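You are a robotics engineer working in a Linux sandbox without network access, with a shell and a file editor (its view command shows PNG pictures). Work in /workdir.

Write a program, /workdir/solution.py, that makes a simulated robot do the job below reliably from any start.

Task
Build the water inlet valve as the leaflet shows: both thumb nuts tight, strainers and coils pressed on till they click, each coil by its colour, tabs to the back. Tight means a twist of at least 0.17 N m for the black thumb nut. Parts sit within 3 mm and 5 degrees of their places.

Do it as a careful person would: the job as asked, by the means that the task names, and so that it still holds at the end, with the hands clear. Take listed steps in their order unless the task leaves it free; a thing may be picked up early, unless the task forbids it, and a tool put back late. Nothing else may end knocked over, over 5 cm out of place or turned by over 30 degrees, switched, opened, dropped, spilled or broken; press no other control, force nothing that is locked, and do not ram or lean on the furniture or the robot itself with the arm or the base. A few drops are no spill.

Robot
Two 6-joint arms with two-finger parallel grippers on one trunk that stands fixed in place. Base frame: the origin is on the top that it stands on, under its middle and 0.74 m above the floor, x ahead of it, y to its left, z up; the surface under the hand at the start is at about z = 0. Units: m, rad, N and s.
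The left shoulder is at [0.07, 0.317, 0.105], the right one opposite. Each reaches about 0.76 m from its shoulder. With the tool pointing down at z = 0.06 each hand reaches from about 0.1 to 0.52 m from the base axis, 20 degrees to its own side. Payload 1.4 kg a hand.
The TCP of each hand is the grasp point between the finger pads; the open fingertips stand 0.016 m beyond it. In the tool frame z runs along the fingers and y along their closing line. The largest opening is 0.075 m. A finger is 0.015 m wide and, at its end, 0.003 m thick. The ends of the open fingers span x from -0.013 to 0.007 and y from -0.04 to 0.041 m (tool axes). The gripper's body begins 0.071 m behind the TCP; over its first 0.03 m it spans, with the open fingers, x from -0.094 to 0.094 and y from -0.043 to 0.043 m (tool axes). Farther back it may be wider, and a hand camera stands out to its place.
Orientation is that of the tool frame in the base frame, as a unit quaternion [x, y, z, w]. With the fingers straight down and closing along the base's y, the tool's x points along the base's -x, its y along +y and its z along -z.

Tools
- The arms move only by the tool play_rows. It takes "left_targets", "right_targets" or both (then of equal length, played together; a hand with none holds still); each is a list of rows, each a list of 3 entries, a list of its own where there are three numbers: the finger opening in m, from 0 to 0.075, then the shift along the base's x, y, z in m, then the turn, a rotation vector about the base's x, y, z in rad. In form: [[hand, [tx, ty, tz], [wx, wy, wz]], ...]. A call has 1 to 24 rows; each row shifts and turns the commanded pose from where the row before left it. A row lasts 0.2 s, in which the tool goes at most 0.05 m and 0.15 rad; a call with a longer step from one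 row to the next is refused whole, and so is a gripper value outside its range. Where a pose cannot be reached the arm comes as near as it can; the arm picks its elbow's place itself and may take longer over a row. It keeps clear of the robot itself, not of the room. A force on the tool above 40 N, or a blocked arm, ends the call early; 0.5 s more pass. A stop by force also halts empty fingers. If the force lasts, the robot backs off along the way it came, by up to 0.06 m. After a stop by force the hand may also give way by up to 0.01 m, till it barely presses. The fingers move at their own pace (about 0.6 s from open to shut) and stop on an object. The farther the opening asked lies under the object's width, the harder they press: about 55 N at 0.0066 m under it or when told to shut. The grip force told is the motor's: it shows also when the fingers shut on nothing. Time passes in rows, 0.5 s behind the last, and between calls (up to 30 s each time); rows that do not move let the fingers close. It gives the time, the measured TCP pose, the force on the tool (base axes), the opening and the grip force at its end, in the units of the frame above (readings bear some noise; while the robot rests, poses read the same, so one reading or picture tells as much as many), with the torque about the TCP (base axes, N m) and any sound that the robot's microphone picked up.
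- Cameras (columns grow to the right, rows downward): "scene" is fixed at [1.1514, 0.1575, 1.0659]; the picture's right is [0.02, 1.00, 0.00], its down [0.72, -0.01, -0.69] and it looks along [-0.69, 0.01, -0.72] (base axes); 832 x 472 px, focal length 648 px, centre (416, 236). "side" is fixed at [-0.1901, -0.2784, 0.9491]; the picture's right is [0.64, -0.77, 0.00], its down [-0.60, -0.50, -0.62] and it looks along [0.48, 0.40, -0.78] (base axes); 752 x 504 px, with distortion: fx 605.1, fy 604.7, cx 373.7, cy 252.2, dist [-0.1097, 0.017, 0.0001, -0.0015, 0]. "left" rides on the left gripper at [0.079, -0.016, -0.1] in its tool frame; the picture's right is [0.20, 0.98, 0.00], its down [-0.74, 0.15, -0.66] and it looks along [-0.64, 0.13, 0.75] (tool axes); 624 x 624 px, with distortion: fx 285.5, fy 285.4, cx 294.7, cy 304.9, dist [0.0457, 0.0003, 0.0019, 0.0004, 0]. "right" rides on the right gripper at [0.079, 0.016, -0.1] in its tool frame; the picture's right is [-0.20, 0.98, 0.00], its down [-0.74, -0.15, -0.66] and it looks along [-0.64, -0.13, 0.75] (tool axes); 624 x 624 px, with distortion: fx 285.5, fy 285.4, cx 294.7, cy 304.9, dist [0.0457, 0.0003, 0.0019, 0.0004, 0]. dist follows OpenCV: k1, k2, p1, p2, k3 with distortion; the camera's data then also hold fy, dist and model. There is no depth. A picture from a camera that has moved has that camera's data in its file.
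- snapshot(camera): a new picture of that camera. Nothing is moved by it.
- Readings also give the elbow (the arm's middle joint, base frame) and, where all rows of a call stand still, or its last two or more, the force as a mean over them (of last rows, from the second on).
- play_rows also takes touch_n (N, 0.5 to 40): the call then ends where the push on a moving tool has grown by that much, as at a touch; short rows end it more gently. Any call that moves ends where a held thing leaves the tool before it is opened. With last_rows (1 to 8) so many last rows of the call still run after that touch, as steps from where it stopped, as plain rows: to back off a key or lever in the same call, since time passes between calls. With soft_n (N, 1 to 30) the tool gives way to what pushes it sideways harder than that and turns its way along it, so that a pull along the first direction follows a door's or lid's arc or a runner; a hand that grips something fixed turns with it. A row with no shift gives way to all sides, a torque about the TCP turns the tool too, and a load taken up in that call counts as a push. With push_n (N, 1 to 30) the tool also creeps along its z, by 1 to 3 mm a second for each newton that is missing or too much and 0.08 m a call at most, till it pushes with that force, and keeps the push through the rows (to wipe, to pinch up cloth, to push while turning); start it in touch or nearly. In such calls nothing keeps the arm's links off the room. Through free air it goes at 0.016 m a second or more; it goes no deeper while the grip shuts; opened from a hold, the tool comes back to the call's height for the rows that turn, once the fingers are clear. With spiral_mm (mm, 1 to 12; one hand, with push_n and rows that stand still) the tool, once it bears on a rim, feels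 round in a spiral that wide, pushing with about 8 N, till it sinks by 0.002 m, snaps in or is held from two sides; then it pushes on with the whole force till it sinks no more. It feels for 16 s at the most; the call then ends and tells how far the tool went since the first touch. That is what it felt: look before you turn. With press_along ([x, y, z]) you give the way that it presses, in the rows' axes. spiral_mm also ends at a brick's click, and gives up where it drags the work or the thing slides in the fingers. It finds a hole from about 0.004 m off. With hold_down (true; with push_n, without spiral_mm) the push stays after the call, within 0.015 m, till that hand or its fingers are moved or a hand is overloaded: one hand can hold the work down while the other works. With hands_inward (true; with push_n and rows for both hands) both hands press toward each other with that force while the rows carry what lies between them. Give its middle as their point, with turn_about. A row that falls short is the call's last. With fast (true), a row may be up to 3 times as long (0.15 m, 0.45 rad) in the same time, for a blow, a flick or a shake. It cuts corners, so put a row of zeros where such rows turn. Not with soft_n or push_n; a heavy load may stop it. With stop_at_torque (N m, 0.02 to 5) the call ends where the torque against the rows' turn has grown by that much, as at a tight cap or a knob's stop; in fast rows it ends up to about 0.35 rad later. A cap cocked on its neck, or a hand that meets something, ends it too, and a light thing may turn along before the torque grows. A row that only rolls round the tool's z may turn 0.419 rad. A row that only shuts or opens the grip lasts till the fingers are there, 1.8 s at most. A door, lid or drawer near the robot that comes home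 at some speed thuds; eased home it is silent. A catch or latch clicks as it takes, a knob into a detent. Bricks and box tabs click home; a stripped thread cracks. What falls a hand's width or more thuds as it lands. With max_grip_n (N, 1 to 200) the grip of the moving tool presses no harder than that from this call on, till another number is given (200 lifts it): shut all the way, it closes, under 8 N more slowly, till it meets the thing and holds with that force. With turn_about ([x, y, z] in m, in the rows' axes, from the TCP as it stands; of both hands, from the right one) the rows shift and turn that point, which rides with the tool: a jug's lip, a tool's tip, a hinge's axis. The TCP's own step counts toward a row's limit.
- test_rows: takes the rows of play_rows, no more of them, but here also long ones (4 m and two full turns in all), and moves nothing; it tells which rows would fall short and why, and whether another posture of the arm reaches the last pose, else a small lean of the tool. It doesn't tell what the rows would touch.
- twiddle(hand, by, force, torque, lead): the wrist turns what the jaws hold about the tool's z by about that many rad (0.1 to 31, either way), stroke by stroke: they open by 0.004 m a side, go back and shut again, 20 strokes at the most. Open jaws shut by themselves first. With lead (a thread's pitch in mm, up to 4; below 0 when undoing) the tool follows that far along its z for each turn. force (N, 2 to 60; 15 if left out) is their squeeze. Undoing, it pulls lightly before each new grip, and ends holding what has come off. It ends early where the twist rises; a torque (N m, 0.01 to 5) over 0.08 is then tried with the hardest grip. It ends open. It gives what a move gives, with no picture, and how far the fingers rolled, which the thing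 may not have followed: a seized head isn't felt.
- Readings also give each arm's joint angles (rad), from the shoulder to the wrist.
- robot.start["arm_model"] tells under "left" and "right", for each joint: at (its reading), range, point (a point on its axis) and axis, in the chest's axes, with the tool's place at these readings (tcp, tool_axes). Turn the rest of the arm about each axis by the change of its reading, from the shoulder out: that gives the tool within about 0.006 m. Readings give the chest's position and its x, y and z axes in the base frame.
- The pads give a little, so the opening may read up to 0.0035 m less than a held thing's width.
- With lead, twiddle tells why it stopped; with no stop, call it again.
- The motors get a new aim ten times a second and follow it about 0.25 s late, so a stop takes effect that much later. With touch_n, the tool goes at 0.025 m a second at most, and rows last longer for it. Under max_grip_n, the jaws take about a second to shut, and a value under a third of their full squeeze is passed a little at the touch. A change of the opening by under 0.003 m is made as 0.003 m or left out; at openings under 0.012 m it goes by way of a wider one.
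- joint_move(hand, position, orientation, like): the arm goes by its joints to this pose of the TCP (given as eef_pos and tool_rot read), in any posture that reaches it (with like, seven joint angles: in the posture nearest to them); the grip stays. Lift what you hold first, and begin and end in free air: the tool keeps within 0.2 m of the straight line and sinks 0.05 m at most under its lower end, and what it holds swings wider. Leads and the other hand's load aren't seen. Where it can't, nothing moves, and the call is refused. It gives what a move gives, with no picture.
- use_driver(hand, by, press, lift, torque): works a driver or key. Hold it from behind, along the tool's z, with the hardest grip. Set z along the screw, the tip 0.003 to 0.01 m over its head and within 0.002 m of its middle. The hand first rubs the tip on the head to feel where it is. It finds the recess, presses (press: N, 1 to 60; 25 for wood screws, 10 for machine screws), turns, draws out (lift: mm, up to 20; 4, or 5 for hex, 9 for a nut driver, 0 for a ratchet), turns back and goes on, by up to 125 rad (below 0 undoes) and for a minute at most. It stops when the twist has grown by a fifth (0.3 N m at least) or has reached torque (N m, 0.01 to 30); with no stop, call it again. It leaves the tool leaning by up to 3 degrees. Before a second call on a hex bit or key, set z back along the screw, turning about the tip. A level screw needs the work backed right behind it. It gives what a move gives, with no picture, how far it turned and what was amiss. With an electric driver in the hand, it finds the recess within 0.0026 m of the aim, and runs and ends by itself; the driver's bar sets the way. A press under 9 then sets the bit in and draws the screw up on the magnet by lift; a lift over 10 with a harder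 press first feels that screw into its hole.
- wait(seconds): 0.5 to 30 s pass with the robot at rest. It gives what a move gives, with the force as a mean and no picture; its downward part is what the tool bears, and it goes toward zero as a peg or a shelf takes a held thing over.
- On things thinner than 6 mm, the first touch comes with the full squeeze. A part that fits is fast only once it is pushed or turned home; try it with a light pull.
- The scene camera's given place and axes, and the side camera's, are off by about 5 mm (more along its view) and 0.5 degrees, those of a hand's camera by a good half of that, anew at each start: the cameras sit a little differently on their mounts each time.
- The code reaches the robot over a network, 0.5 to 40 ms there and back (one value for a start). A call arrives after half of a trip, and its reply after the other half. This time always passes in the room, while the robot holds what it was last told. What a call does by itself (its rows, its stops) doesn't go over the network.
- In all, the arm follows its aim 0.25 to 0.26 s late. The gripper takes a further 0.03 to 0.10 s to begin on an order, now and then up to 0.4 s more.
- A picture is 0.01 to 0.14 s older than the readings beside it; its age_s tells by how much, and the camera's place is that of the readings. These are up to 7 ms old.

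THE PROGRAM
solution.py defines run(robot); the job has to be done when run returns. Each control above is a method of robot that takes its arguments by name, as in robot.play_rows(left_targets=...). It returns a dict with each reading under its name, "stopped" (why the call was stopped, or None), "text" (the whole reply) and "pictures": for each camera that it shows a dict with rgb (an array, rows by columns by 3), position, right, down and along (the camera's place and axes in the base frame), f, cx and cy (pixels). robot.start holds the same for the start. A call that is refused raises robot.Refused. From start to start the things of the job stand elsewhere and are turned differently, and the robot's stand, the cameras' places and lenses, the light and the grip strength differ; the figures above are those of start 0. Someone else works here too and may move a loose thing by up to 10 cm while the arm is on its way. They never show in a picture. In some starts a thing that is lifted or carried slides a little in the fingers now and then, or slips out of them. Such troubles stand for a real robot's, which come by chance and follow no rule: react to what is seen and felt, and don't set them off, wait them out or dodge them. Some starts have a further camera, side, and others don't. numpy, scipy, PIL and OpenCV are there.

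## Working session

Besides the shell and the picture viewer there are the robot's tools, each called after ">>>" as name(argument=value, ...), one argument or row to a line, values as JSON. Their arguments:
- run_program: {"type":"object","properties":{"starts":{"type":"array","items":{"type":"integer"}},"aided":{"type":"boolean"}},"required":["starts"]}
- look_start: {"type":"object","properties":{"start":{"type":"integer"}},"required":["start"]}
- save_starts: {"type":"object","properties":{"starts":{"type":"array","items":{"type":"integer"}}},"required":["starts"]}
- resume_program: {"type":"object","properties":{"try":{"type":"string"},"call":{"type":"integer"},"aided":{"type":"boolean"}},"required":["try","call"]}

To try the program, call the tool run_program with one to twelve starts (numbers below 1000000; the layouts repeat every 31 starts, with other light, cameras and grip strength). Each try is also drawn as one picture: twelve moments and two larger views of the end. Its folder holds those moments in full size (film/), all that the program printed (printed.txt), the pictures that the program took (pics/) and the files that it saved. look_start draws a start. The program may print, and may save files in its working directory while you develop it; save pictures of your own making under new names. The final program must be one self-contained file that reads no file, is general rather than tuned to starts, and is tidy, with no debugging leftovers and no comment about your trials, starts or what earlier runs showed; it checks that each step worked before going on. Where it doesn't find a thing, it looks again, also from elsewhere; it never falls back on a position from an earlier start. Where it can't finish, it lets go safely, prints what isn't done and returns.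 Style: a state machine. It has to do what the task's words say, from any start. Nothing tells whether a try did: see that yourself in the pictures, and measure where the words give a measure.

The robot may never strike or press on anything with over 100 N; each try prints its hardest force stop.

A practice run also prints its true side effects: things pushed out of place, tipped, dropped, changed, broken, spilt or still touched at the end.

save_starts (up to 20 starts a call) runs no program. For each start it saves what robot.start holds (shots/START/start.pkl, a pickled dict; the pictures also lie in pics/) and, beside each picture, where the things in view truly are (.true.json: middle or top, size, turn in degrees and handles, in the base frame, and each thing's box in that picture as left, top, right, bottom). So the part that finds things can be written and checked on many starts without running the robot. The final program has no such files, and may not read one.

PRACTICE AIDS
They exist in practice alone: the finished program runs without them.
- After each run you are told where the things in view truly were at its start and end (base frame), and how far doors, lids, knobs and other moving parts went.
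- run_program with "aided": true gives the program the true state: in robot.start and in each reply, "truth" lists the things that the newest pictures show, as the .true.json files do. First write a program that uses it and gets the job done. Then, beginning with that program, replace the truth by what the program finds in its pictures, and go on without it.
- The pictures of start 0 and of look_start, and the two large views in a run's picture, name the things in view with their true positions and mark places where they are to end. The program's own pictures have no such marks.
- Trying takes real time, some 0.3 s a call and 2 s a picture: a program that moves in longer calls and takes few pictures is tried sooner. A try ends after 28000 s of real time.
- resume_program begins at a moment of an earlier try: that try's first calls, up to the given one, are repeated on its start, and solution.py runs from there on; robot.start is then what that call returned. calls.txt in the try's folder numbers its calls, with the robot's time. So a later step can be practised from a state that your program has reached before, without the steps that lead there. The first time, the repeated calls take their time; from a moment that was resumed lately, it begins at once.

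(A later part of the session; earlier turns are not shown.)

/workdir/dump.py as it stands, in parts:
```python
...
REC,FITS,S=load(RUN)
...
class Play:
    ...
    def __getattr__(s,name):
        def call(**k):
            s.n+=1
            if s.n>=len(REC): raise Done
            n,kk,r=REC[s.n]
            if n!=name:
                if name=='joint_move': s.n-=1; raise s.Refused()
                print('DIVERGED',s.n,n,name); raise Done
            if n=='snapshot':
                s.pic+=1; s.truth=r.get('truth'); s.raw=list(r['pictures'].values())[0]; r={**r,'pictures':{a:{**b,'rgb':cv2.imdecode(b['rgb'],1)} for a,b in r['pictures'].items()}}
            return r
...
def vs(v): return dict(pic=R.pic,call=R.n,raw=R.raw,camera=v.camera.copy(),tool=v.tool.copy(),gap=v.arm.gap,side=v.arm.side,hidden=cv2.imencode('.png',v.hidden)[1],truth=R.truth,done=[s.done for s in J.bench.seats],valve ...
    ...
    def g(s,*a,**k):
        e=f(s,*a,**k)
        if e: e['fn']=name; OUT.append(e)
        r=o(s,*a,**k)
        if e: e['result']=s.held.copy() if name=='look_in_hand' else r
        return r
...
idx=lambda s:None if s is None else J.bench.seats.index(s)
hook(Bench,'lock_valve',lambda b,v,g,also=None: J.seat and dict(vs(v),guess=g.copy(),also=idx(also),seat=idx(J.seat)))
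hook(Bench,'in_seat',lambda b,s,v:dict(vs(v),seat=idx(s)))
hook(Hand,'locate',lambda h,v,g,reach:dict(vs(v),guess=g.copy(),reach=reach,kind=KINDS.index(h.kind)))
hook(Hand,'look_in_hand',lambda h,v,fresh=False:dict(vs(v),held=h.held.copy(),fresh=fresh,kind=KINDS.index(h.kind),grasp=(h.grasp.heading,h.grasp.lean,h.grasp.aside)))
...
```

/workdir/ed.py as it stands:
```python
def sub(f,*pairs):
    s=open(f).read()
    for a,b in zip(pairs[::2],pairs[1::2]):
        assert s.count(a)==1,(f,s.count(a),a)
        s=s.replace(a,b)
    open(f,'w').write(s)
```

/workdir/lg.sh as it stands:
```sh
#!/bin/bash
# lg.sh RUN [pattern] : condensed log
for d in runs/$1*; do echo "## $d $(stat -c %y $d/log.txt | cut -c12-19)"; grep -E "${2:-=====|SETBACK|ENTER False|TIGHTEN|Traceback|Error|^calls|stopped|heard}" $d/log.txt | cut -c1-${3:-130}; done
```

>>> run_program(
  starts=[7,8,10,12,13,17,19,26],
  aided=true,
)

```text
start 7: the program ran to its end; ended at 1686 s after 1143 calls; force stops 0; side effects: none; picture: runs/024_start7/film.png
truly, at the start (base frame, m): valve body middle [0.262, 0.178, 0.033], turned 43.0 degrees; diaphragm middle [0.182, 0.491, 0.007], turned 10.0 degrees; guide tube middle [0.326, 0.53, 0.027], turned -90.0 degrees; diaphragm middle [0.264, 0.561, 0.011], turned 10.0 degrees; guide tube middle [0.326, 0.46, 0.027], turned -90.0 degrees; diaphragm middle [0.256, 0.39, 0.011], turned -90.0 degrees; guide tube middle [0.326, 0.39, 0.027], turned -90.0 degrees; clamp plate middle [0.354, -0.1, 0.018], turned -90.0 degrees; black thumb nut middle [0.421, -0.04, 0.011], turned -90.0 degrees; strainer middle [0.396, 0.475, 0.013], turned -90.0 degrees; black thumb nut middle [0.421, -0.12, 0.011], turned -90.0 degrees; strainer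 middle [0.396, 0.405, 0.013], turned -90.0 degrees; red coil middle [0.26, -0.1, 0.019], turned -90.0 degrees; white coil middle [0.223, -0.192, 0.019], turned 26.0 degrees; blue coil middle [0.26, -0.028, 0.019], turned -90.0 degrees; coil tray middle [0.334, -0.1, 0.008], turned -90.0 degrees
truly, at the end (base frame, m): valve body middle [0.261, 0.179, 0.033], turned 43.0 degrees; diaphragm middle [0.252, 0.189, 0.04], turned -37.0 degrees; guide tube middle [0.285, 0.221, 0.06], turned 179.0 degrees; diaphragm middle [0.286, 0.22, 0.04], turned -126.0 degrees; guide tube middle [0.251, 0.188, 0.06], turned -166.0 degrees; diaphragm middle [0.218, 0.157, 0.04], turned -167.0 degrees; guide tube middle [0.218, 0.158, 0.06], turned -151.0 degrees; clamp plate middle [0.252, 0.188, 0.053], turned 43.0 degrees; black thumb nut middle [0.187, 0.129, 0.061], turned 4.0 degrees; strainer middle [0.298, 0.173, 0.034], turned -166.0 degrees; black thumb nut middle [0.316, 0.249, 0.061], turned 7.0 degrees; strainer middle [0.264, 0.142, 0.034], turned -151.0 degrees; red coil middle [0.215, 0.16, 0.07], turned 43.0 degrees; white coil middle [0.249, 0.191, 0.07], turned 44.0 degrees; blue coil middle [0.283, 0.223, 0.07], turned 43.0 degrees; seal tray middle [0.334, 0.46, 0.007], turned -90.0 degrees
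Setback: the thumb nut at +88 mm is not home.
The valve is built.

start 8: the program ran to its end; ended at 1690 s after 1132 calls; force stops 0; side effects: none; picture: runs/024_start8/film.png
truly, at the start (base frame, m): valve body middle [0.251, -0.08, 0.033], turned -149.0 degrees; diaphragm middle [0.163, 0.375, 0.007], turned 108.0 degrees; guide tube middle [0.276, 0.28, 0.027], turned -90.0 degrees; diaphragm middle [0.206, 0.21, 0.011], turned -90.0 degrees; guide tube middle [0.276, 0.21, 0.027], turned -90.0 degrees; diaphragm middle [0.206, 0.14, 0.011], turned -90.0 degrees; guide tube middle [0.276, 0.14, 0.027], turned -90.0 degrees; clamp plate middle [0.298, -0.345, 0.018], turned -88.0 degrees; black thumb nut middle [0.363, -0.283, 0.011], turned -88.0 degrees; strainer middle [0.346, 0.225, 0.013], turned -90.0 degrees; black thumb nut middle [0.366, -0.363, 0.011], turned -88.0 degrees; strainer middle [0.346, 0.155, 0.013], turned -90.0 degrees; red coil middle [0.2, -0.368, 0.019], turned -61.0 degrees; white coil middle [0.206, -0.421, 0.019], turned -88.0 degrees; blue coil middle [0.201, -0.277, 0.019], turned -88.0 degrees; coil tray middle [0.278, -0.346, 0.008], turned -88.0 degrees
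truly, at the end (base frame, m): valve body middle [0.251, -0.081, 0.033], turned -149.0 degrees; diaphragm middle [0.218, -0.116, 0.04], turned 20.0 degrees; guide tube middle [0.218, -0.116, 0.06], turned -133.0 degrees; diaphragm middle [0.258, -0.093, 0.04], turned -88.0 degrees; guide tube middle [0.258, -0.092, 0.06], turned -73.0 degrees; diaphragm middle [0.297, -0.069, 0.04], turned -148.0 degrees; guide tube middle [0.297, -0.068, 0.06], turned -88.0 degrees; clamp plate middle [0.258, -0.092, 0.053], turned 31.0 degrees; black thumb nut middle [0.333, -0.047, 0.061], turned -170.0 degrees; strainer middle [0.216, -0.068, 0.034], turned -73.0 degrees; black thumb nut middle [0.183, -0.138, 0.061], turned 24.0 degrees; red coil middle [0.299, -0.072, 0.07], turned -148.0 degrees; white coil middle [0.26, -0.096, 0.07], turned -150.0 degrees; blue coil middle [0.22, -0.119, 0.07], turned -149.0 degrees; coil tray middle [0.278, -0.346, 0.008], turned -88.0 degrees; seal tray middle [0.284, 0.21, 0.007], turned -90.0 degrees
Setback: the thumb nut at +88 mm is not home.
The valve is built.

start 10: the program ran to its end; ended at 1598 s after 1080 calls; force stops 0; side effects: none; picture: runs/024_start10/film.png
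truly, at the start (base frame, m): valve body middle [0.339, 0.162, 0.033], turned 22.0 degrees; diaphragm middle [0.236, 0.45, 0.011], turned 163.0 degrees; guide tube middle [0.326, 0.53, 0.027], turned -90.0 degrees; diaphragm middle [0.109, 0.61, 0.007], turned 53.0 degrees; guide tube middle [0.326, 0.46, 0.027], turned -90.0 degrees; diaphragm middle [0.256, 0.39, 0.011], turned -90.0 degrees; guide tube middle [0.326, 0.39, 0.027], turned -90.0 degrees; clamp plate middle [0.354, -0.1, 0.018], turned -90.0 degrees; black thumb nut middle [0.421, -0.04, 0.011], turned -90.0 degrees; strainer middle [0.396, 0.475, 0.013], turned -90.0 degrees; black thumb nut middle [0.421, -0.12, 0.011], turned -90.0 degrees; strainer middle [0.396, 0.405, 0.013], turned -90.0 degrees; red coil middle [0.249, -0.132, 0.019], turned 169.0 degrees; white coil middle [0.274, -0.206, 0.019], turned -38.0 degrees; blue coil middle [0.26, -0.028, 0.019], turned -90.0 degrees; seal tray middle [0.334, 0.46, 0.007], turned -90.0 degrees
truly, at the end (base frame, m): valve body middle [0.338, 0.162, 0.033], turned 22.0 degrees; diaphragm middle [0.332, 0.175, 0.04], turned 52.0 degrees; guide tube middle [0.375, 0.193, 0.06], turned 158.0 degrees; diaphragm middle [0.375, 0.193, 0.04], turned -103.0 degrees; guide tube middle [0.333, 0.175, 0.06], turned 174.0 degrees; diaphragm middle [0.291, 0.157, 0.04], turned 175.0 degrees; guide tube middle [0.29, 0.158, 0.06], turned -171.0 degrees; clamp plate middle [0.332, 0.175, 0.053], turned 23.0 degrees; black thumb nut middle [0.252, 0.142, 0.061], turned -26.0 degrees; strainer middle [0.371, 0.144, 0.034], turned 174.0 degrees; black thumb nut middle [0.414, 0.209, 0.061], turned -48.0 degrees; strainer middle [0.328, 0.127, 0.034],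 turned -172.0 degrees; red coil middle [0.289, 0.161, 0.07], turned 22.0 degrees; white coil middle [0.332, 0.179, 0.07], turned 23.0 degrees; blue coil middle [0.374, 0.196, 0.07], turned 22.0 degrees; seal tray middle [0.334, 0.46, 0.007], turned -90.0 degrees
The valve is built.

start 12: the program ran to its end; ended at 2442 s after 1642 calls; force stops 0; side effects: none; picture: runs/024_start12/film.png
truly, at the start (base frame, m): valve body middle [0.317, 0.175, 0.033], turned 16.0 degrees; diaphragm middle [0.245, 0.62, 0.007], turned -95.0 degrees; guide tube middle [0.326, 0.53, 0.027], turned -90.0 degrees; diaphragm middle [0.184, 0.598, 0.007], turned 75.0 degrees; guide tube middle [0.326, 0.46, 0.027], turned -90.0 degrees; diaphragm middle [0.256, 0.39, 0.011], turned -90.0 degrees; guide tube middle [0.326, 0.39, 0.027], turned -90.0 degrees; clamp plate middle [0.354, -0.1, 0.018], turned -90.0 degrees; black thumb nut middle [0.421, -0.04, 0.011], turned -90.0 degrees; strainer middle [0.396, 0.475, 0.013], turned -90.0 degrees; black thumb nut middle [0.421, -0.12, 0.011], turned -90.0 degrees; strainer middle [0.396, 0.405, 0.013], turned -90.0 degrees; red coil middle [0.272, -0.092, 0.019], turned 6.0 degrees; white coil middle [0.232, -0.166, 0.019], turned 96.0 degrees; blue coil middle [0.26, -0.028, 0.019], turned -90.0 degrees; seal tray middle [0.334, 0.46, 0.007], turned -90.0 degrees
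truly, at the end (base frame, m): valve body middle [0.317, 0.175, 0.033], turned 16.0 degrees; diaphragm middle [0.357, 0.202, 0.04], turned 131.0 degrees; guide tube middle [0.357, 0.202, 0.06], turned 151.0 degrees; guide tube middle [0.312, 0.189, 0.06], turned 166.0 degrees; diaphragm middle [0.268, 0.176, 0.04], turned 166.0 degrees; guide tube middle [0.268, 0.177, 0.06], turned -179.0 degrees; clamp plate middle [0.312, 0.189, 0.053], turned 16.0 degrees; black thumb nut middle [0.228, 0.164, 0.061], turned -40.0 degrees; strainer middle [0.347, 0.154, 0.034], turned 167.0 degrees; black thumb nut middle [0.397, 0.213, 0.061], turned -35.0 degrees; strainer middle [0.303, 0.141, 0.034], turned -178.0 degrees; red coil middle [0.268, 0.179, 0.07], turned 16.0 degrees; white coil middle [0.312, 0.192, 0.07], turned 15.0 degrees; blue coil middle [0.252, -0.067, 0.019], turned 134.0 degrees; seal tray middle [0.334, 0.46, 0.007], turned -90.0 degrees; coil tray middle [0.334, -0.1, 0.008], turned -90.0 degrees
Setback: the thumb nut at -88 mm is not home.
Setback: the strainer at -23 mm does not click.
Setback: the strainer at -23 mm does not click.
Setback: the blue coil slipped out of the fingers.
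Setback: no blue coil is to be seen.
Setback: no blue coil is to be seen.
Setback: no blue coil is to be seen.
Setback: no blue coil is to be seen.
Setback: no blue coil is to be seen.
Not done: blue coil at +46 mm.

start 13: the program ran to its end; ended at 1594 s after 1084 calls; force stops 0; side effects: none; picture: runs/024_start13/film.png
truly, at the start (base frame, m): valve body middle [0.318, 0.178, 0.033], turned 17.0 degrees; diaphragm middle [0.063, 0.458, 0.007], turned 43.0 degrees; guide tube middle [0.326, 0.53, 0.027], turned -90.0 degrees; diaphragm middle [0.134, 0.42, 0.007], turned -171.0 degrees; guide tube middle [0.326, 0.46, 0.027], turned -90.0 degrees; diaphragm middle [0.256, 0.39, 0.011], turned -90.0 degrees; guide tube middle [0.326, 0.39, 0.027], turned -90.0 degrees; clamp plate middle [0.354, -0.1, 0.018], turned -90.0 degrees; black thumb nut middle [0.421, -0.04, 0.011], turned -90.0 degrees; strainer middle [0.396, 0.475, 0.013], turned -90.0 degrees; black thumb nut middle [0.421, -0.12, 0.011], turned -90.0 degrees; strainer middle [0.396, 0.405, 0.013], turned -90.0 degrees; red coil middle [0.26, -0.1, 0.019], turned -90.0 degrees; white coil middle [0.251, -0.197, 0.019], turned -38.0 degrees; blue coil middle [0.26, -0.028, 0.019], turned -90.0 degrees; coil tray middle [0.334, -0.1, 0.008], turned -90.0 degrees
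truly, at the end (base frame, m): valve body middle [0.318, 0.178, 0.033], turned 18.0 degrees; diaphragm middle [0.314, 0.191, 0.04], turned -135.0 degrees; guide tube middle [0.358, 0.206, 0.06], turned 153.0 degrees; guide tube middle [0.314, 0.192, 0.06], turned -179.0 degrees; diaphragm middle [0.357, 0.205, 0.04], turned 167.0 degrees; guide tube middle [0.27, 0.177, 0.06], turned -177.0 degrees; clamp plate middle [0.313, 0.191, 0.053], turned 18.0 degrees; black thumb nut middle [0.23, 0.165, 0.061], turned -36.0 degrees; strainer middle [0.349, 0.157, 0.034], turned 168.0 degrees; black thumb nut middle [0.398, 0.218, 0.061], turned -23.0 degrees; strainer middle [0.305, 0.143, 0.034], turned -177.0 degrees; red coil middle [0.269, 0.181, 0.07], turned 18.0 degrees; white coil middle [0.313, 0.195, 0.07], turned 18.0 degrees; blue coil middle [0.357, 0.208, 0.07], turned 17.0 degrees; seal tray middle [0.334, 0.46, 0.007], turned -90.0 degrees; coil tray middle [0.334, -0.1, 0.008], turned -90.0 degrees
Setback: the guide tube is no longer where it was.
The valve is built.

start 17: the program ran to its end; ended at 1862 s after 1285 calls; force stops 0; side effects: none; picture: runs/024_start17/film.png
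truly, at the start (base frame, m): valve body middle [0.224, -0.076, 0.033], turned -136.0 degrees; diaphragm middle [0.172, 0.261, 0.011], turned -2.0 degrees; guide tube middle [0.276, 0.28, 0.027], turned -90.0 degrees; diaphragm middle [0.17, 0.191, 0.011], turned 107.0 degrees; guide tube middle [0.276, 0.21, 0.027], turned -90.0 degrees; diaphragm middle [0.206, 0.14, 0.011], turned -90.0 degrees; guide tube middle [0.276, 0.14, 0.027], turned -90.0 degrees; clamp plate middle [0.304, -0.35, 0.018], turned -90.0 degrees; black thumb nut middle [0.371, -0.29, 0.011], turned -90.0 degrees; strainer middle [0.346, 0.225, 0.013], turned -90.0 degrees; black thumb nut middle [0.371, -0.37, 0.011], turned -90.0 degrees; strainer middle [0.346, 0.155, 0.013], turned -90.0 degrees; red coil middle [0.21, -0.35, 0.019], turned -90.0 degrees; white coil middle [0.167, -0.404, 0.02], turned 87.0 degrees; blue coil middle [0.21, -0.278, 0.019], turned -90.0 degrees; coil tray middle [0.284, -0.35, 0.008], turned -90.0 degrees
truly, at the end (base frame, m): valve body middle [0.224, -0.077, 0.033], turned -136.0 degrees; guide tube middle [0.2, -0.119, 0.06], turned -9.0 degrees; diaphragm middle [0.234, -0.087, 0.04], turned 180.0 degrees; guide tube middle [0.234, -0.086, 0.06], turned -14.0 degrees; diaphragm middle [0.267, -0.054, 0.04], turned 74.0 degrees; guide tube middle [0.267, -0.055, 0.06], turned -136.0 degrees; clamp plate middle [0.233, -0.086, 0.053], turned 44.0 degrees; black thumb nut middle [0.297, -0.026, 0.061], turned 18.0 degrees; strainer middle [0.187, -0.072, 0.034], turned -151.0 degrees; black thumb nut middle [0.171, -0.148, 0.061], turned 36.0 degrees; strainer middle [0.221, -0.04, 0.034], turned -17.0 degrees; red coil middle [0.269, -0.057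, 0.07], turned -135.0 degrees; white coil middle [0.236, -0.089, 0.07], turned -136.0 degrees; blue coil middle [0.203, -0.121, 0.07], turned -136.0 degrees; coil tray middle [0.284, -0.35, 0.008], turned -90.0 degrees; seal tray middle [0.284, 0.21, 0.007], turned -90.0 degrees
Setback: the fingers did not get round the diaphragm.
Setback: the diaphragm is no longer where it was.
Setback: the guide tube is no longer where it was.
The valve is built.

start 19: the program ran to its end; ended at 1311 s after 894 calls; force stops 0; side effects: none; picture: runs/024_start19/film.png
truly, at the start (base frame, m): valve body middle [0.271, -0.047, 0.033], turned -178.0 degrees; diaphragm middle [0.177, 0.315, 0.007], turned 85.0 degrees; guide tube middle [0.326, 0.33, 0.027], turned -90.0 degrees; diaphragm middle [0.262, 0.414, 0.007], turned 104.0 degrees; guide tube middle [0.326, 0.26, 0.027], turned -90.0 degrees; diaphragm middle [0.256, 0.19, 0.011], turned -90.0 degrees; guide tube middle [0.326, 0.19, 0.027], turned -90.0 degrees; clamp plate middle [0.348, -0.28, 0.018], turned -89.0 degrees; black thumb nut middle [0.414, -0.22, 0.011], turned -89.0 degrees; strainer middle [0.396, 0.275, 0.013], turned -90.0 degrees; black thumb nut middle [0.415, -0.3, 0.011], turned -89.0 degrees; strainer middle [0.396, 0.205, 0.013], turned -90.0 degrees; red coil middle [0.248, -0.311, 0.019], turned 167.0 degrees; white coil middle [0.225, -0.369, 0.019], turned 80.0 degrees; blue coil middle [0.253, -0.21, 0.019], turned -89.0 degrees; seal tray middle [0.334, 0.26, 0.007], turned -90.0 degrees
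truly, at the end (base frame, m): valve body middle [0.271, -0.047, 0.033], turned -178.0 degrees; diaphragm middle [0.185, 0.316, 0.007], turned 84.0 degrees; guide tube middle [0.336, 0.331, 0.027], turned -90.0 degrees; diaphragm middle [0.271, -0.061, 0.04], turned -29.0 degrees; guide tube middle [0.335, 0.261, 0.027], turned -89.0 degrees; diaphragm middle [0.317, -0.059, 0.04], turned -119.0 degrees; guide tube middle [0.332, 0.187, 0.027], turned -88.0 degrees; clamp plate middle [0.348, -0.28, 0.018], turned -89.0 degrees; black thumb nut middle [0.414, -0.22, 0.011], turned -89.0 degrees; strainer middle [0.462, 0.266, 0.017], turned -90.0 degrees; black thumb nut middle [0.415, -0.3, 0.011], turned -89.0 degrees; strainer middle [0.385, 0.202, 0.013], turned -76.0 degrees; red coil middle [0.248, -0.311, 0.019], turned 167.0 degrees; white coil middle [0.225, -0.369, 0.019], turned 80.0 degrees; blue coil middle [0.253, -0.21, 0.019], turned -89.0 degrees; coil tray middle [0.328, -0.281, 0.008], turned -89.0 degrees
Setback: the diaphragm is no longer where it was.
Setback: the fingers did not close on the diaphragm.
Setback: no diaphragm can be brought to its seat.
Setback: no diaphragm can be brought to its seat.
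Setback: no diaphragm can be brought to its seat.
Setback: no diaphragm can be brought to its seat.
Setback: no diaphragm can be brought to its seat.
Setback: no diaphragm can be brought to its seat.
Not done: diaphragm at +46 mm, guide tube at -46 mm, guide tube at +0 mm, guide tube at +46 mm, clamp plate at +0 mm, thumb nut at -88 mm, thumb nut at +88 mm, strainer at -23 mm, strainer at +23 mm, red coil at -46 mm, white coil at +0 mm, blue coil at +46 mm.

start 26: the program ran to its end; ended at 1909 s after 1425 calls; force stops 0; side effects: none; picture: runs/024_start26/film.png
truly, at the start (base frame, m): valve body middle [0.237, -0.044, 0.033], turned -159.0 degrees; diaphragm middle [0.129, 0.366, 0.007], turned -78.0 degrees; guide tube middle [0.276, 0.28, 0.027], turned -90.0 degrees; diaphragm middle [0.134, 0.204, 0.007], turned -117.0 degrees; guide tube middle [0.276, 0.21, 0.027], turned -90.0 degrees; diaphragm middle [0.206, 0.14, 0.011], turned -90.0 degrees; guide tube middle [0.276, 0.14, 0.027], turned -90.0 degrees; clamp plate middle [0.304, -0.35, 0.018], turned -90.0 degrees; black thumb nut middle [0.371, -0.29, 0.011], turned -90.0 degrees; strainer middle [0.346, 0.225, 0.013], turned -90.0 degrees; black thumb nut middle [0.371, -0.37, 0.011], turned -90.0 degrees; strainer middle [0.346, 0.155, 0.013], turned -90.0 degrees; red coil middle [0.22, -0.344, 0.019], turned 40.0 degrees; white coil middle [0.173, -0.407, 0.019], turned 90.0 degrees; blue coil middle [0.21, -0.278, 0.019], turned -90.0 degrees; coil tray middle [0.284, -0.35, 0.008], turned -90.0 degrees
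truly, at the end (base frame, m): valve body middle [0.237, -0.044, 0.033], turned -159.0 degrees; diaphragm middle [0.199, -0.074, 0.04], turned 135.0 degrees; guide tube middle [0.199, -0.074, 0.06], turned -69.0 degrees; diaphragm middle [0.242, -0.057, 0.04], turned -80.0 degrees; guide tube middle [0.241, -0.057, 0.06], turned -68.0 degrees; diaphragm middle [0.284, -0.04, 0.04], turned -158.0 degrees; guide tube middle [0.285, -0.041, 0.06], turned -68.0 degrees; clamp plate middle [0.242, -0.057, 0.053], turned 21.0 degrees; black thumb nut middle [0.324, -0.026, 0.061], turned -7.0 degrees; strainer middle [0.205, -0.025, 0.034], turned -69.0 degrees; black thumb nut middle [0.16, -0.089, 0.061], turned 14.0 degrees; strainer middle [0.248, -0.009, 0.034], turned -69.0 degrees; red coil middle [0.286, -0.044, 0.07], turned -159.0 degrees; white coil middle [0.243, -0.061, 0.07], turned -159.0 degrees; blue coil middle [0.2, -0.077, 0.07], turned -159.0 degrees; coil tray middle [0.284, -0.35, 0.008], turned -90.0 degrees
Setback: the left arm was stopped on its way.
The valve is built.
```

```bash
cd /workdir; ./lg.sh 024 'SETBACK|SLID|Traceback|Error|^calls|stopped|thud|REFOUND' 170
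```

```text
## runs/024_start10 04:55:24
   [588 t=885.4] play_rows {'stop_at_torque': 0.1} stopped in row 3 (left hand): the torque grew by the amount asked; the commanded pose is now the measured one ['stopped
   [781 t=1234.1] play_rows {'stop_at_torque': 0.1} stopped in row 9 (left hand): the torque grew by the amount asked; the commanded pose is now the measured one ['stoppe
calls 1080 pictures 156 t 1598.3 cpu 85.402610905 wall 2781.9740567207336 MB 398
## runs/024_start12 05:09:12
SETBACK in check: the thumb nut at -88 mm is not home [call 505 pic 102] 
   [625 t=946.7] play_rows {'stop_at_torque': 0.1} stopped in row 23 (left hand): the torque grew by the amount asked; the commanded pose is now the measured one ['stoppe
   [829 t=1316.6] play_rows {'stop_at_torque': 0.1} stopped in row 22 (left hand): the torque grew by the amount asked; the commanded pose is now the measured one ['stopp
SETBACK in press: the strainer at -23 mm does not click [call 892 pic 127] 
SETBACK in press: the strainer at -23 mm does not click [call 923 pic 132] 
 SLID 161 [ 1.5   0.07 32.45] by [ 0.69 -0.11  2.18] [ 0.19  0.78 -0.4 ]
   [1165 t=1729.9] play_rows {} stopped in row 5 (left hand): the held thing left the tool; the commanded pose is now the measured one ['stopped in row 5 (left hand): the
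SETBACK in insert: the blue coil slipped out of the fingers [call 1165 pic 168] 
SETBACK in choose: no blue coil is to be seen [call 1277 pic 191] 
SETBACK in choose: no blue coil is to be seen [call 1363 pic 210] 
SETBACK in choose: no blue coil is to be seen [call 1450 pic 229] 
SETBACK in choose: no blue coil is to be seen [call 1535 pic 248] 
SETBACK in choose: no blue coil is to be seen [call 1640 pic 271] 
calls 1642 pictures 271 t 2442.0 cpu 162.248874261 wall 3588.0246679782867 MB 462
## runs/024_start13 04:54:56
SETBACK in pick: the guide tube is no longer where it was [call 271 pic 60] 
   [625 t=920.4] play_rows {'stop_at_torque': 0.1} stopped in row 23 (left hand): the torque grew by the amount asked; the commanded pose is now the measured one ['stoppe
   [816 t=1264.0] play_rows {'stop_at_torque': 0.1} stopped in row 23 (left hand): the torque grew by the amount asked; the commanded pose is now the measured one ['stopp
calls 1084 pictures 168 t 1594.0 cpu 83.580698265 wall 2752.7975516319275 MB 396
## runs/024_start17 05:01:28
SETBACK in take: the fingers did not get round the diaphragm [call 195 pic 38] 
SETBACK in pick: the diaphragm is no longer where it was [call 321 pic 56] 
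SETBACK in pick: the guide tube is no longer where it was [call 511 pic 91] 
   [810 t=1180.0] play_rows {'stop_at_torque': 0.1} stopped in row 23 (right hand): the torque grew by the amount asked; the commanded pose is now the measured one ['stop
   [966 t=1479.0] play_rows {'stop_at_torque': 0.1} stopped in row 3 (right hand): the torque grew by the amount asked; the commanded pose is now the measured one ['stopp
calls 1285 pictures 180 t 1861.7 cpu 108.241721005 wall 3123.5406942367554 MB 396
## runs/024_start19 04:32:39
SETBACK in pick: the diaphragm is no longer where it was [call 140 pic 32] 
SETBACK in take: the fingers did not close on the diaphragm [call 279 pic 55] 
SETBACK in choose: no diaphragm can be brought to its seat [call 459 pic 92] 
SETBACK in choose: no diaphragm can be brought to its seat [call 545 pic 111] 
SETBACK in choose: no diaphragm can be brought to its seat [call 632 pic 130] 
SETBACK in choose: no diaphragm can be brought to its seat [call 722 pic 149] 
SETBACK in choose: no diaphragm can be brought to its seat [call 804 pic 167] 
SETBACK in choose: no diaphragm can be brought to its seat [call 891 pic 186] 
calls 894 pictures 186 t 1311.2 cpu 159.73581803 wall 1416.289647102356 MB 447
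## runs/024_start26 05:00:54
   [292 t=389.6] play_rows {} stopped in row 18 (left hand): the arm was blocked (arm near the robot's body); the commanded pose is now the measured one ['stops so far: 1
SETBACK in pick: the left arm was stopped on its way [call 292 pic 52] 
   [898 t=1162.3] play_rows {'stop_at_torque': 0.1} stopped in row 3 (right hand): the torque grew by the amount asked; the commanded pose is now the measured one ['stops
   [1068 t=1478.5] play_rows {'stop_at_torque': 0.1} stopped in row 5 (right hand): the torque grew by the amount asked; the commanded pose is now the measured one ['stop
calls 1425 pictures 184 t 1909.1 cpu 120.817672267 wall 3111.0777921676636 MB 399
## runs/024_start7 04:58:16
   [624 t=934.2] play_rows {'stop_at_torque': 0.1} stopped in row 23 (left hand): the torque grew by the amount asked; the commanded pose is now the measured one ['stoppe
SETBACK in check: the thumb nut at +88 mm is not home [call 734 pic 120] 
   [858 t=1336.7] play_rows {'stop_at_torque': 0.1} stopped in row 3 (left hand): the torque grew by the amount asked; the commanded pose is now the measured one ['stoppe
calls 1143 pictures 172 t 1686.3 cpu 86.496875004 wall 2930.4255793094635 MB 393
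## runs/024_start8 04:55:30
   [670 t=1018.5] play_rows {'stop_at_torque': 0.1} stopped in row 11 (right hand): the torque grew by the amount asked; the commanded pose is now the measured one ['stop
SETBACK in check: the thumb nut at +88 mm is not home [call 718 pic 118] 
   [838 t=1333.0] play_rows {'stop_at_torque': 0.1} stopped in row 23 (right hand): the torque grew by the amount asked; the commanded pose is now the measured one ['stop
calls 1132 pictures 168 t 1690.4 cpu 98.334743459 wall 2764.8986489772797 MB 399
```

```bash
cd /workdir; (for s in 7 8 10 12; do python dump.py 024_start$s ds/src_024; done > a.txt 2>&1 & for s in 13 17 19 26; do python dump.py 024_start$s ds/src_024; done > b.txt 2>&1; wait); cat a.txt b.txt | grep -v Setback
```

```text
DIVERGED 142 play_rows snapshot
024_start7 142 1144 5
DIVERGED 146 play_rows snapshot
024_start8 146 1133 5
DIVERGED 146 play_rows snapshot
024_start10 146 1081 5
DIVERGED 145 play_rows snapshot
024_start12 145 1643 5
DIVERGED 150 play_rows snapshot
024_start13 150 1085 5
DIVERGED 146 play_rows snapshot
024_start17 146 1286 5
DIVERGED 208 play_rows snapshot
024_start19 208 895 11
DIVERGED 151 play_rows snapshot
024_start26 151 1426 5
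```

```bash
cd /workdir; python - <<'EOF'
from ed import sub
sub('dump.py',"            n,kk,r=REC[s.n]\n","            if REC[s.n][0]=='snapshot' and name!='snapshot': s.n+=1; s.pic+=1\n            n,kk,r=REC[s.n]\n",
"lambda b,v,g,also=None: J.seat and dict(vs(v),guess=g.copy(),also=idx(also),seat=idx(J.seat))","lambda b,v,g,pending=False: J.seat and dict(vs(v),guess=g.copy(),also=idx(J.seat) if pending else None,seat=idx(J.seat))",
"lambda h,v,g,reach:dict(vs(v),guess=g.copy(),reach=reach,","lambda h,v,g,close:dict(vs(v),guess=g.copy(),reach=8 if close else 22,")
EOF
(for s in 7 8 10 12; do python dump.py 024_start$s ds/src_024; done > a.txt 2>&1 & for s in 13 17 19 26; do python dump.py 024_start$s ds/src_024; done > b.txt 2>&1; wait); cat a.txt b.txt | grep -v Setback; sed -n '/white coil at +0 mm call/,$p' runs/024_start12/log.txt | grep -v "fit#.*valve" | cut -c1-220 | head -70
```

```text
The valve is built.
024_start7 1143 1144 199
The valve is built.
024_start8 1132 1133 177
The valve is built.
024_start10 1080 1081 171
Not done: blue coil at +46 mm.
024_start12 1642 1643 195
The valve is built.
024_start13 1084 1085 191
The valve is built.
024_start17 1285 1286 190
Not done: diaphragm at +46 mm, guide tube at -46 mm, guide tube at +0 mm, guide tube at +46 mm, clamp plate at +0 mm, thumb nut at -88 mm, thumb nut at +88 mm, strainer at -23 mm, strainer at +23 mm, red coil at -46 mm, white coil at +0 mm, blue coil at +46 mm.
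024_start19 894 895 60
The valve is built.
024_start26 1425 1426 201
===== white coil at +0 mm call 1087 t 1626.3 wall 2834 left part [ 214.3  -170.88    3.67] heading 75 lean 0 cost 0.86 place None
   fit#158 white coil q=0.78 n=144 at [ 212.44 -169.94    4.96] tilt 0.1 moved [ 0.82 -0.09  1.29] [-0.26 -0.14  2.03]
   fit#158 white coil q=0.78 n=144 at [ 212.44 -169.94    4.96] tilt 0.1 moved [ 0.82 -0.09  1.29] [-0.26 -0.14  2.03]
   fit#159 white coil q=0.80 n=138 at [ 211.7  -170.24    5.36] tilt 0.6 moved [ 0.46 -0.18  0.4 ] [-0.21 -0.39 -1.1 ]
   settle True calls=2 from [-2.27 -2.52 -0.04] [-0.73 -0.24 -1.24] to [ 0.25 -0.54  0.21] [ 0.1  -0.95  0.15]
 TAKEN gap 0.0302 held [ 0.98 -0.02 29.88] tilt 0.6
 HELD 160 [ 0.81  0.18 30.28] by [-0.17  0.2   0.4 ] [-0.1   0.1  -0.62]
 SLID 161 [ 1.5   0.07 32.45] by [ 0.69 -0.11  2.18] [ 0.19  0.78 -0.4 ]
   settle True calls=10 from [ 1.18 -2.44 -2.9 ] [ 0.44 -0.34 -0.23] to [ 0.14  0.08 -0.43] [ 0.44 -0.2  -0.33]
   settle True calls=9 from [ 0.39  0.37 -0.59] [ 0.37 -0.23 -0.22] to [ 0.12 -0.03 -0.68] [ 0.36 -0.21 -0.31]
 ALIGNED [0.02 0.02 3.06] [-0.32  0.16  0.3 ] call 1127
 ENTER True [-1.47  0.   -6.55] F [-3.  -0.1 -0.4]
 BIAS coil 0.41 0.67 0.56
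 LOWER short 2.4 F [ 0.  -0.5  5. ]
 BEAR 3 True z 56.1 F [0.1 0.1 7.7]
 BEAR 9 True z 55.3 F [-0.1 -0.4 12.4]
 BEAR 12 True z 54.9 F [ 1.  -0.2 16.1]
   [1134 t=1693.9] play_rows {} None ['heard: snap']
 BEAR 15 True z 53.3 F [-2.5  0.2 16.1]
 BEAR 0 True z 55.6 F [ 1.3 -1.   5.5]
 INSEAT 165 [-0.05 -0.78  1.9 ] [ 0.01  0.24 -0.7 ]
   truth white coil [-0.12 17.72 70.  ] yaw -1 tilt 0
===== blue coil at +46 mm call 1148 t 1700.3 wall 2947 left part [235.62 -30.75   2.4 ] heading -62 lean 0 cost 0.55 place None
   fit#166 blue coil q=0.84 n=152 at [233.8  -30.49   4.3 ] tilt 0.1 moved [0.66 0.1  1.9 ] [-0.22  0.14  1.3 ]
   fit#166 blue coil q=0.84 n=152 at [233.8  -30.49   4.3 ] tilt 0.1 moved [0.66 0.1  1.9 ] [-0.22  0.14  1.3 ]
   fit#167 blue coil q=0.81 n=150 at [232.06 -31.41   4.38] tilt 0.1 moved [0.28 0.19 0.09] [-0.04  0.14 -0.32]
   settle True calls=4 from [-2.91 -1.99 -4.72] [-0.23 -0.12 -0.41] to [ 0.2   0.18 -0.73] [-0.47  0.78  0.54]
 TAKEN gap 0.031 held [-0.26  0.04 30.83] tilt 0.1
 HELD 168 [-0.21  0.19 30.88] by [0.04 0.15 0.05] [ 0.05  0.32 -0.35]
   [1165 t=1729.9] play_rows {} stopped in row 5 (left hand): the held thing left the tool; the commanded pose is now the measured one ['stopped in row 5 (left hand): the held thing left the tool; the commanded pose is n
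SETBACK in insert: the blue coil slipped out of the fingers [call 1165 pic 168] 
SURVEYED 170 2
PARTS []
SURVEYED 191 21
PARTS []
SETBACK in choose: no blue coil is to be seen [call 1277 pic 191] 
SURVEYED 210 19
PARTS []
SETBACK in choose: no blue coil is to be seen [call 1363 pic 210] 
SURVEYED 229 19
PARTS []
SETBACK in choose: no blue coil is to be seen [call 1450 pic 229] 
SURVEYED 248 19
PARTS []
SETBACK in choose: no blue coil is to be seen [call 1535 pic 248] 
SURVEYED 271 23
PARTS []
SETBACK in choose: no blue coil is to be seen [call 1640 pic 271] 
calls 1642 pictures 271 t 2442.0 cpu 162.248874261 wall 3588.0246679782867 MB 462
```

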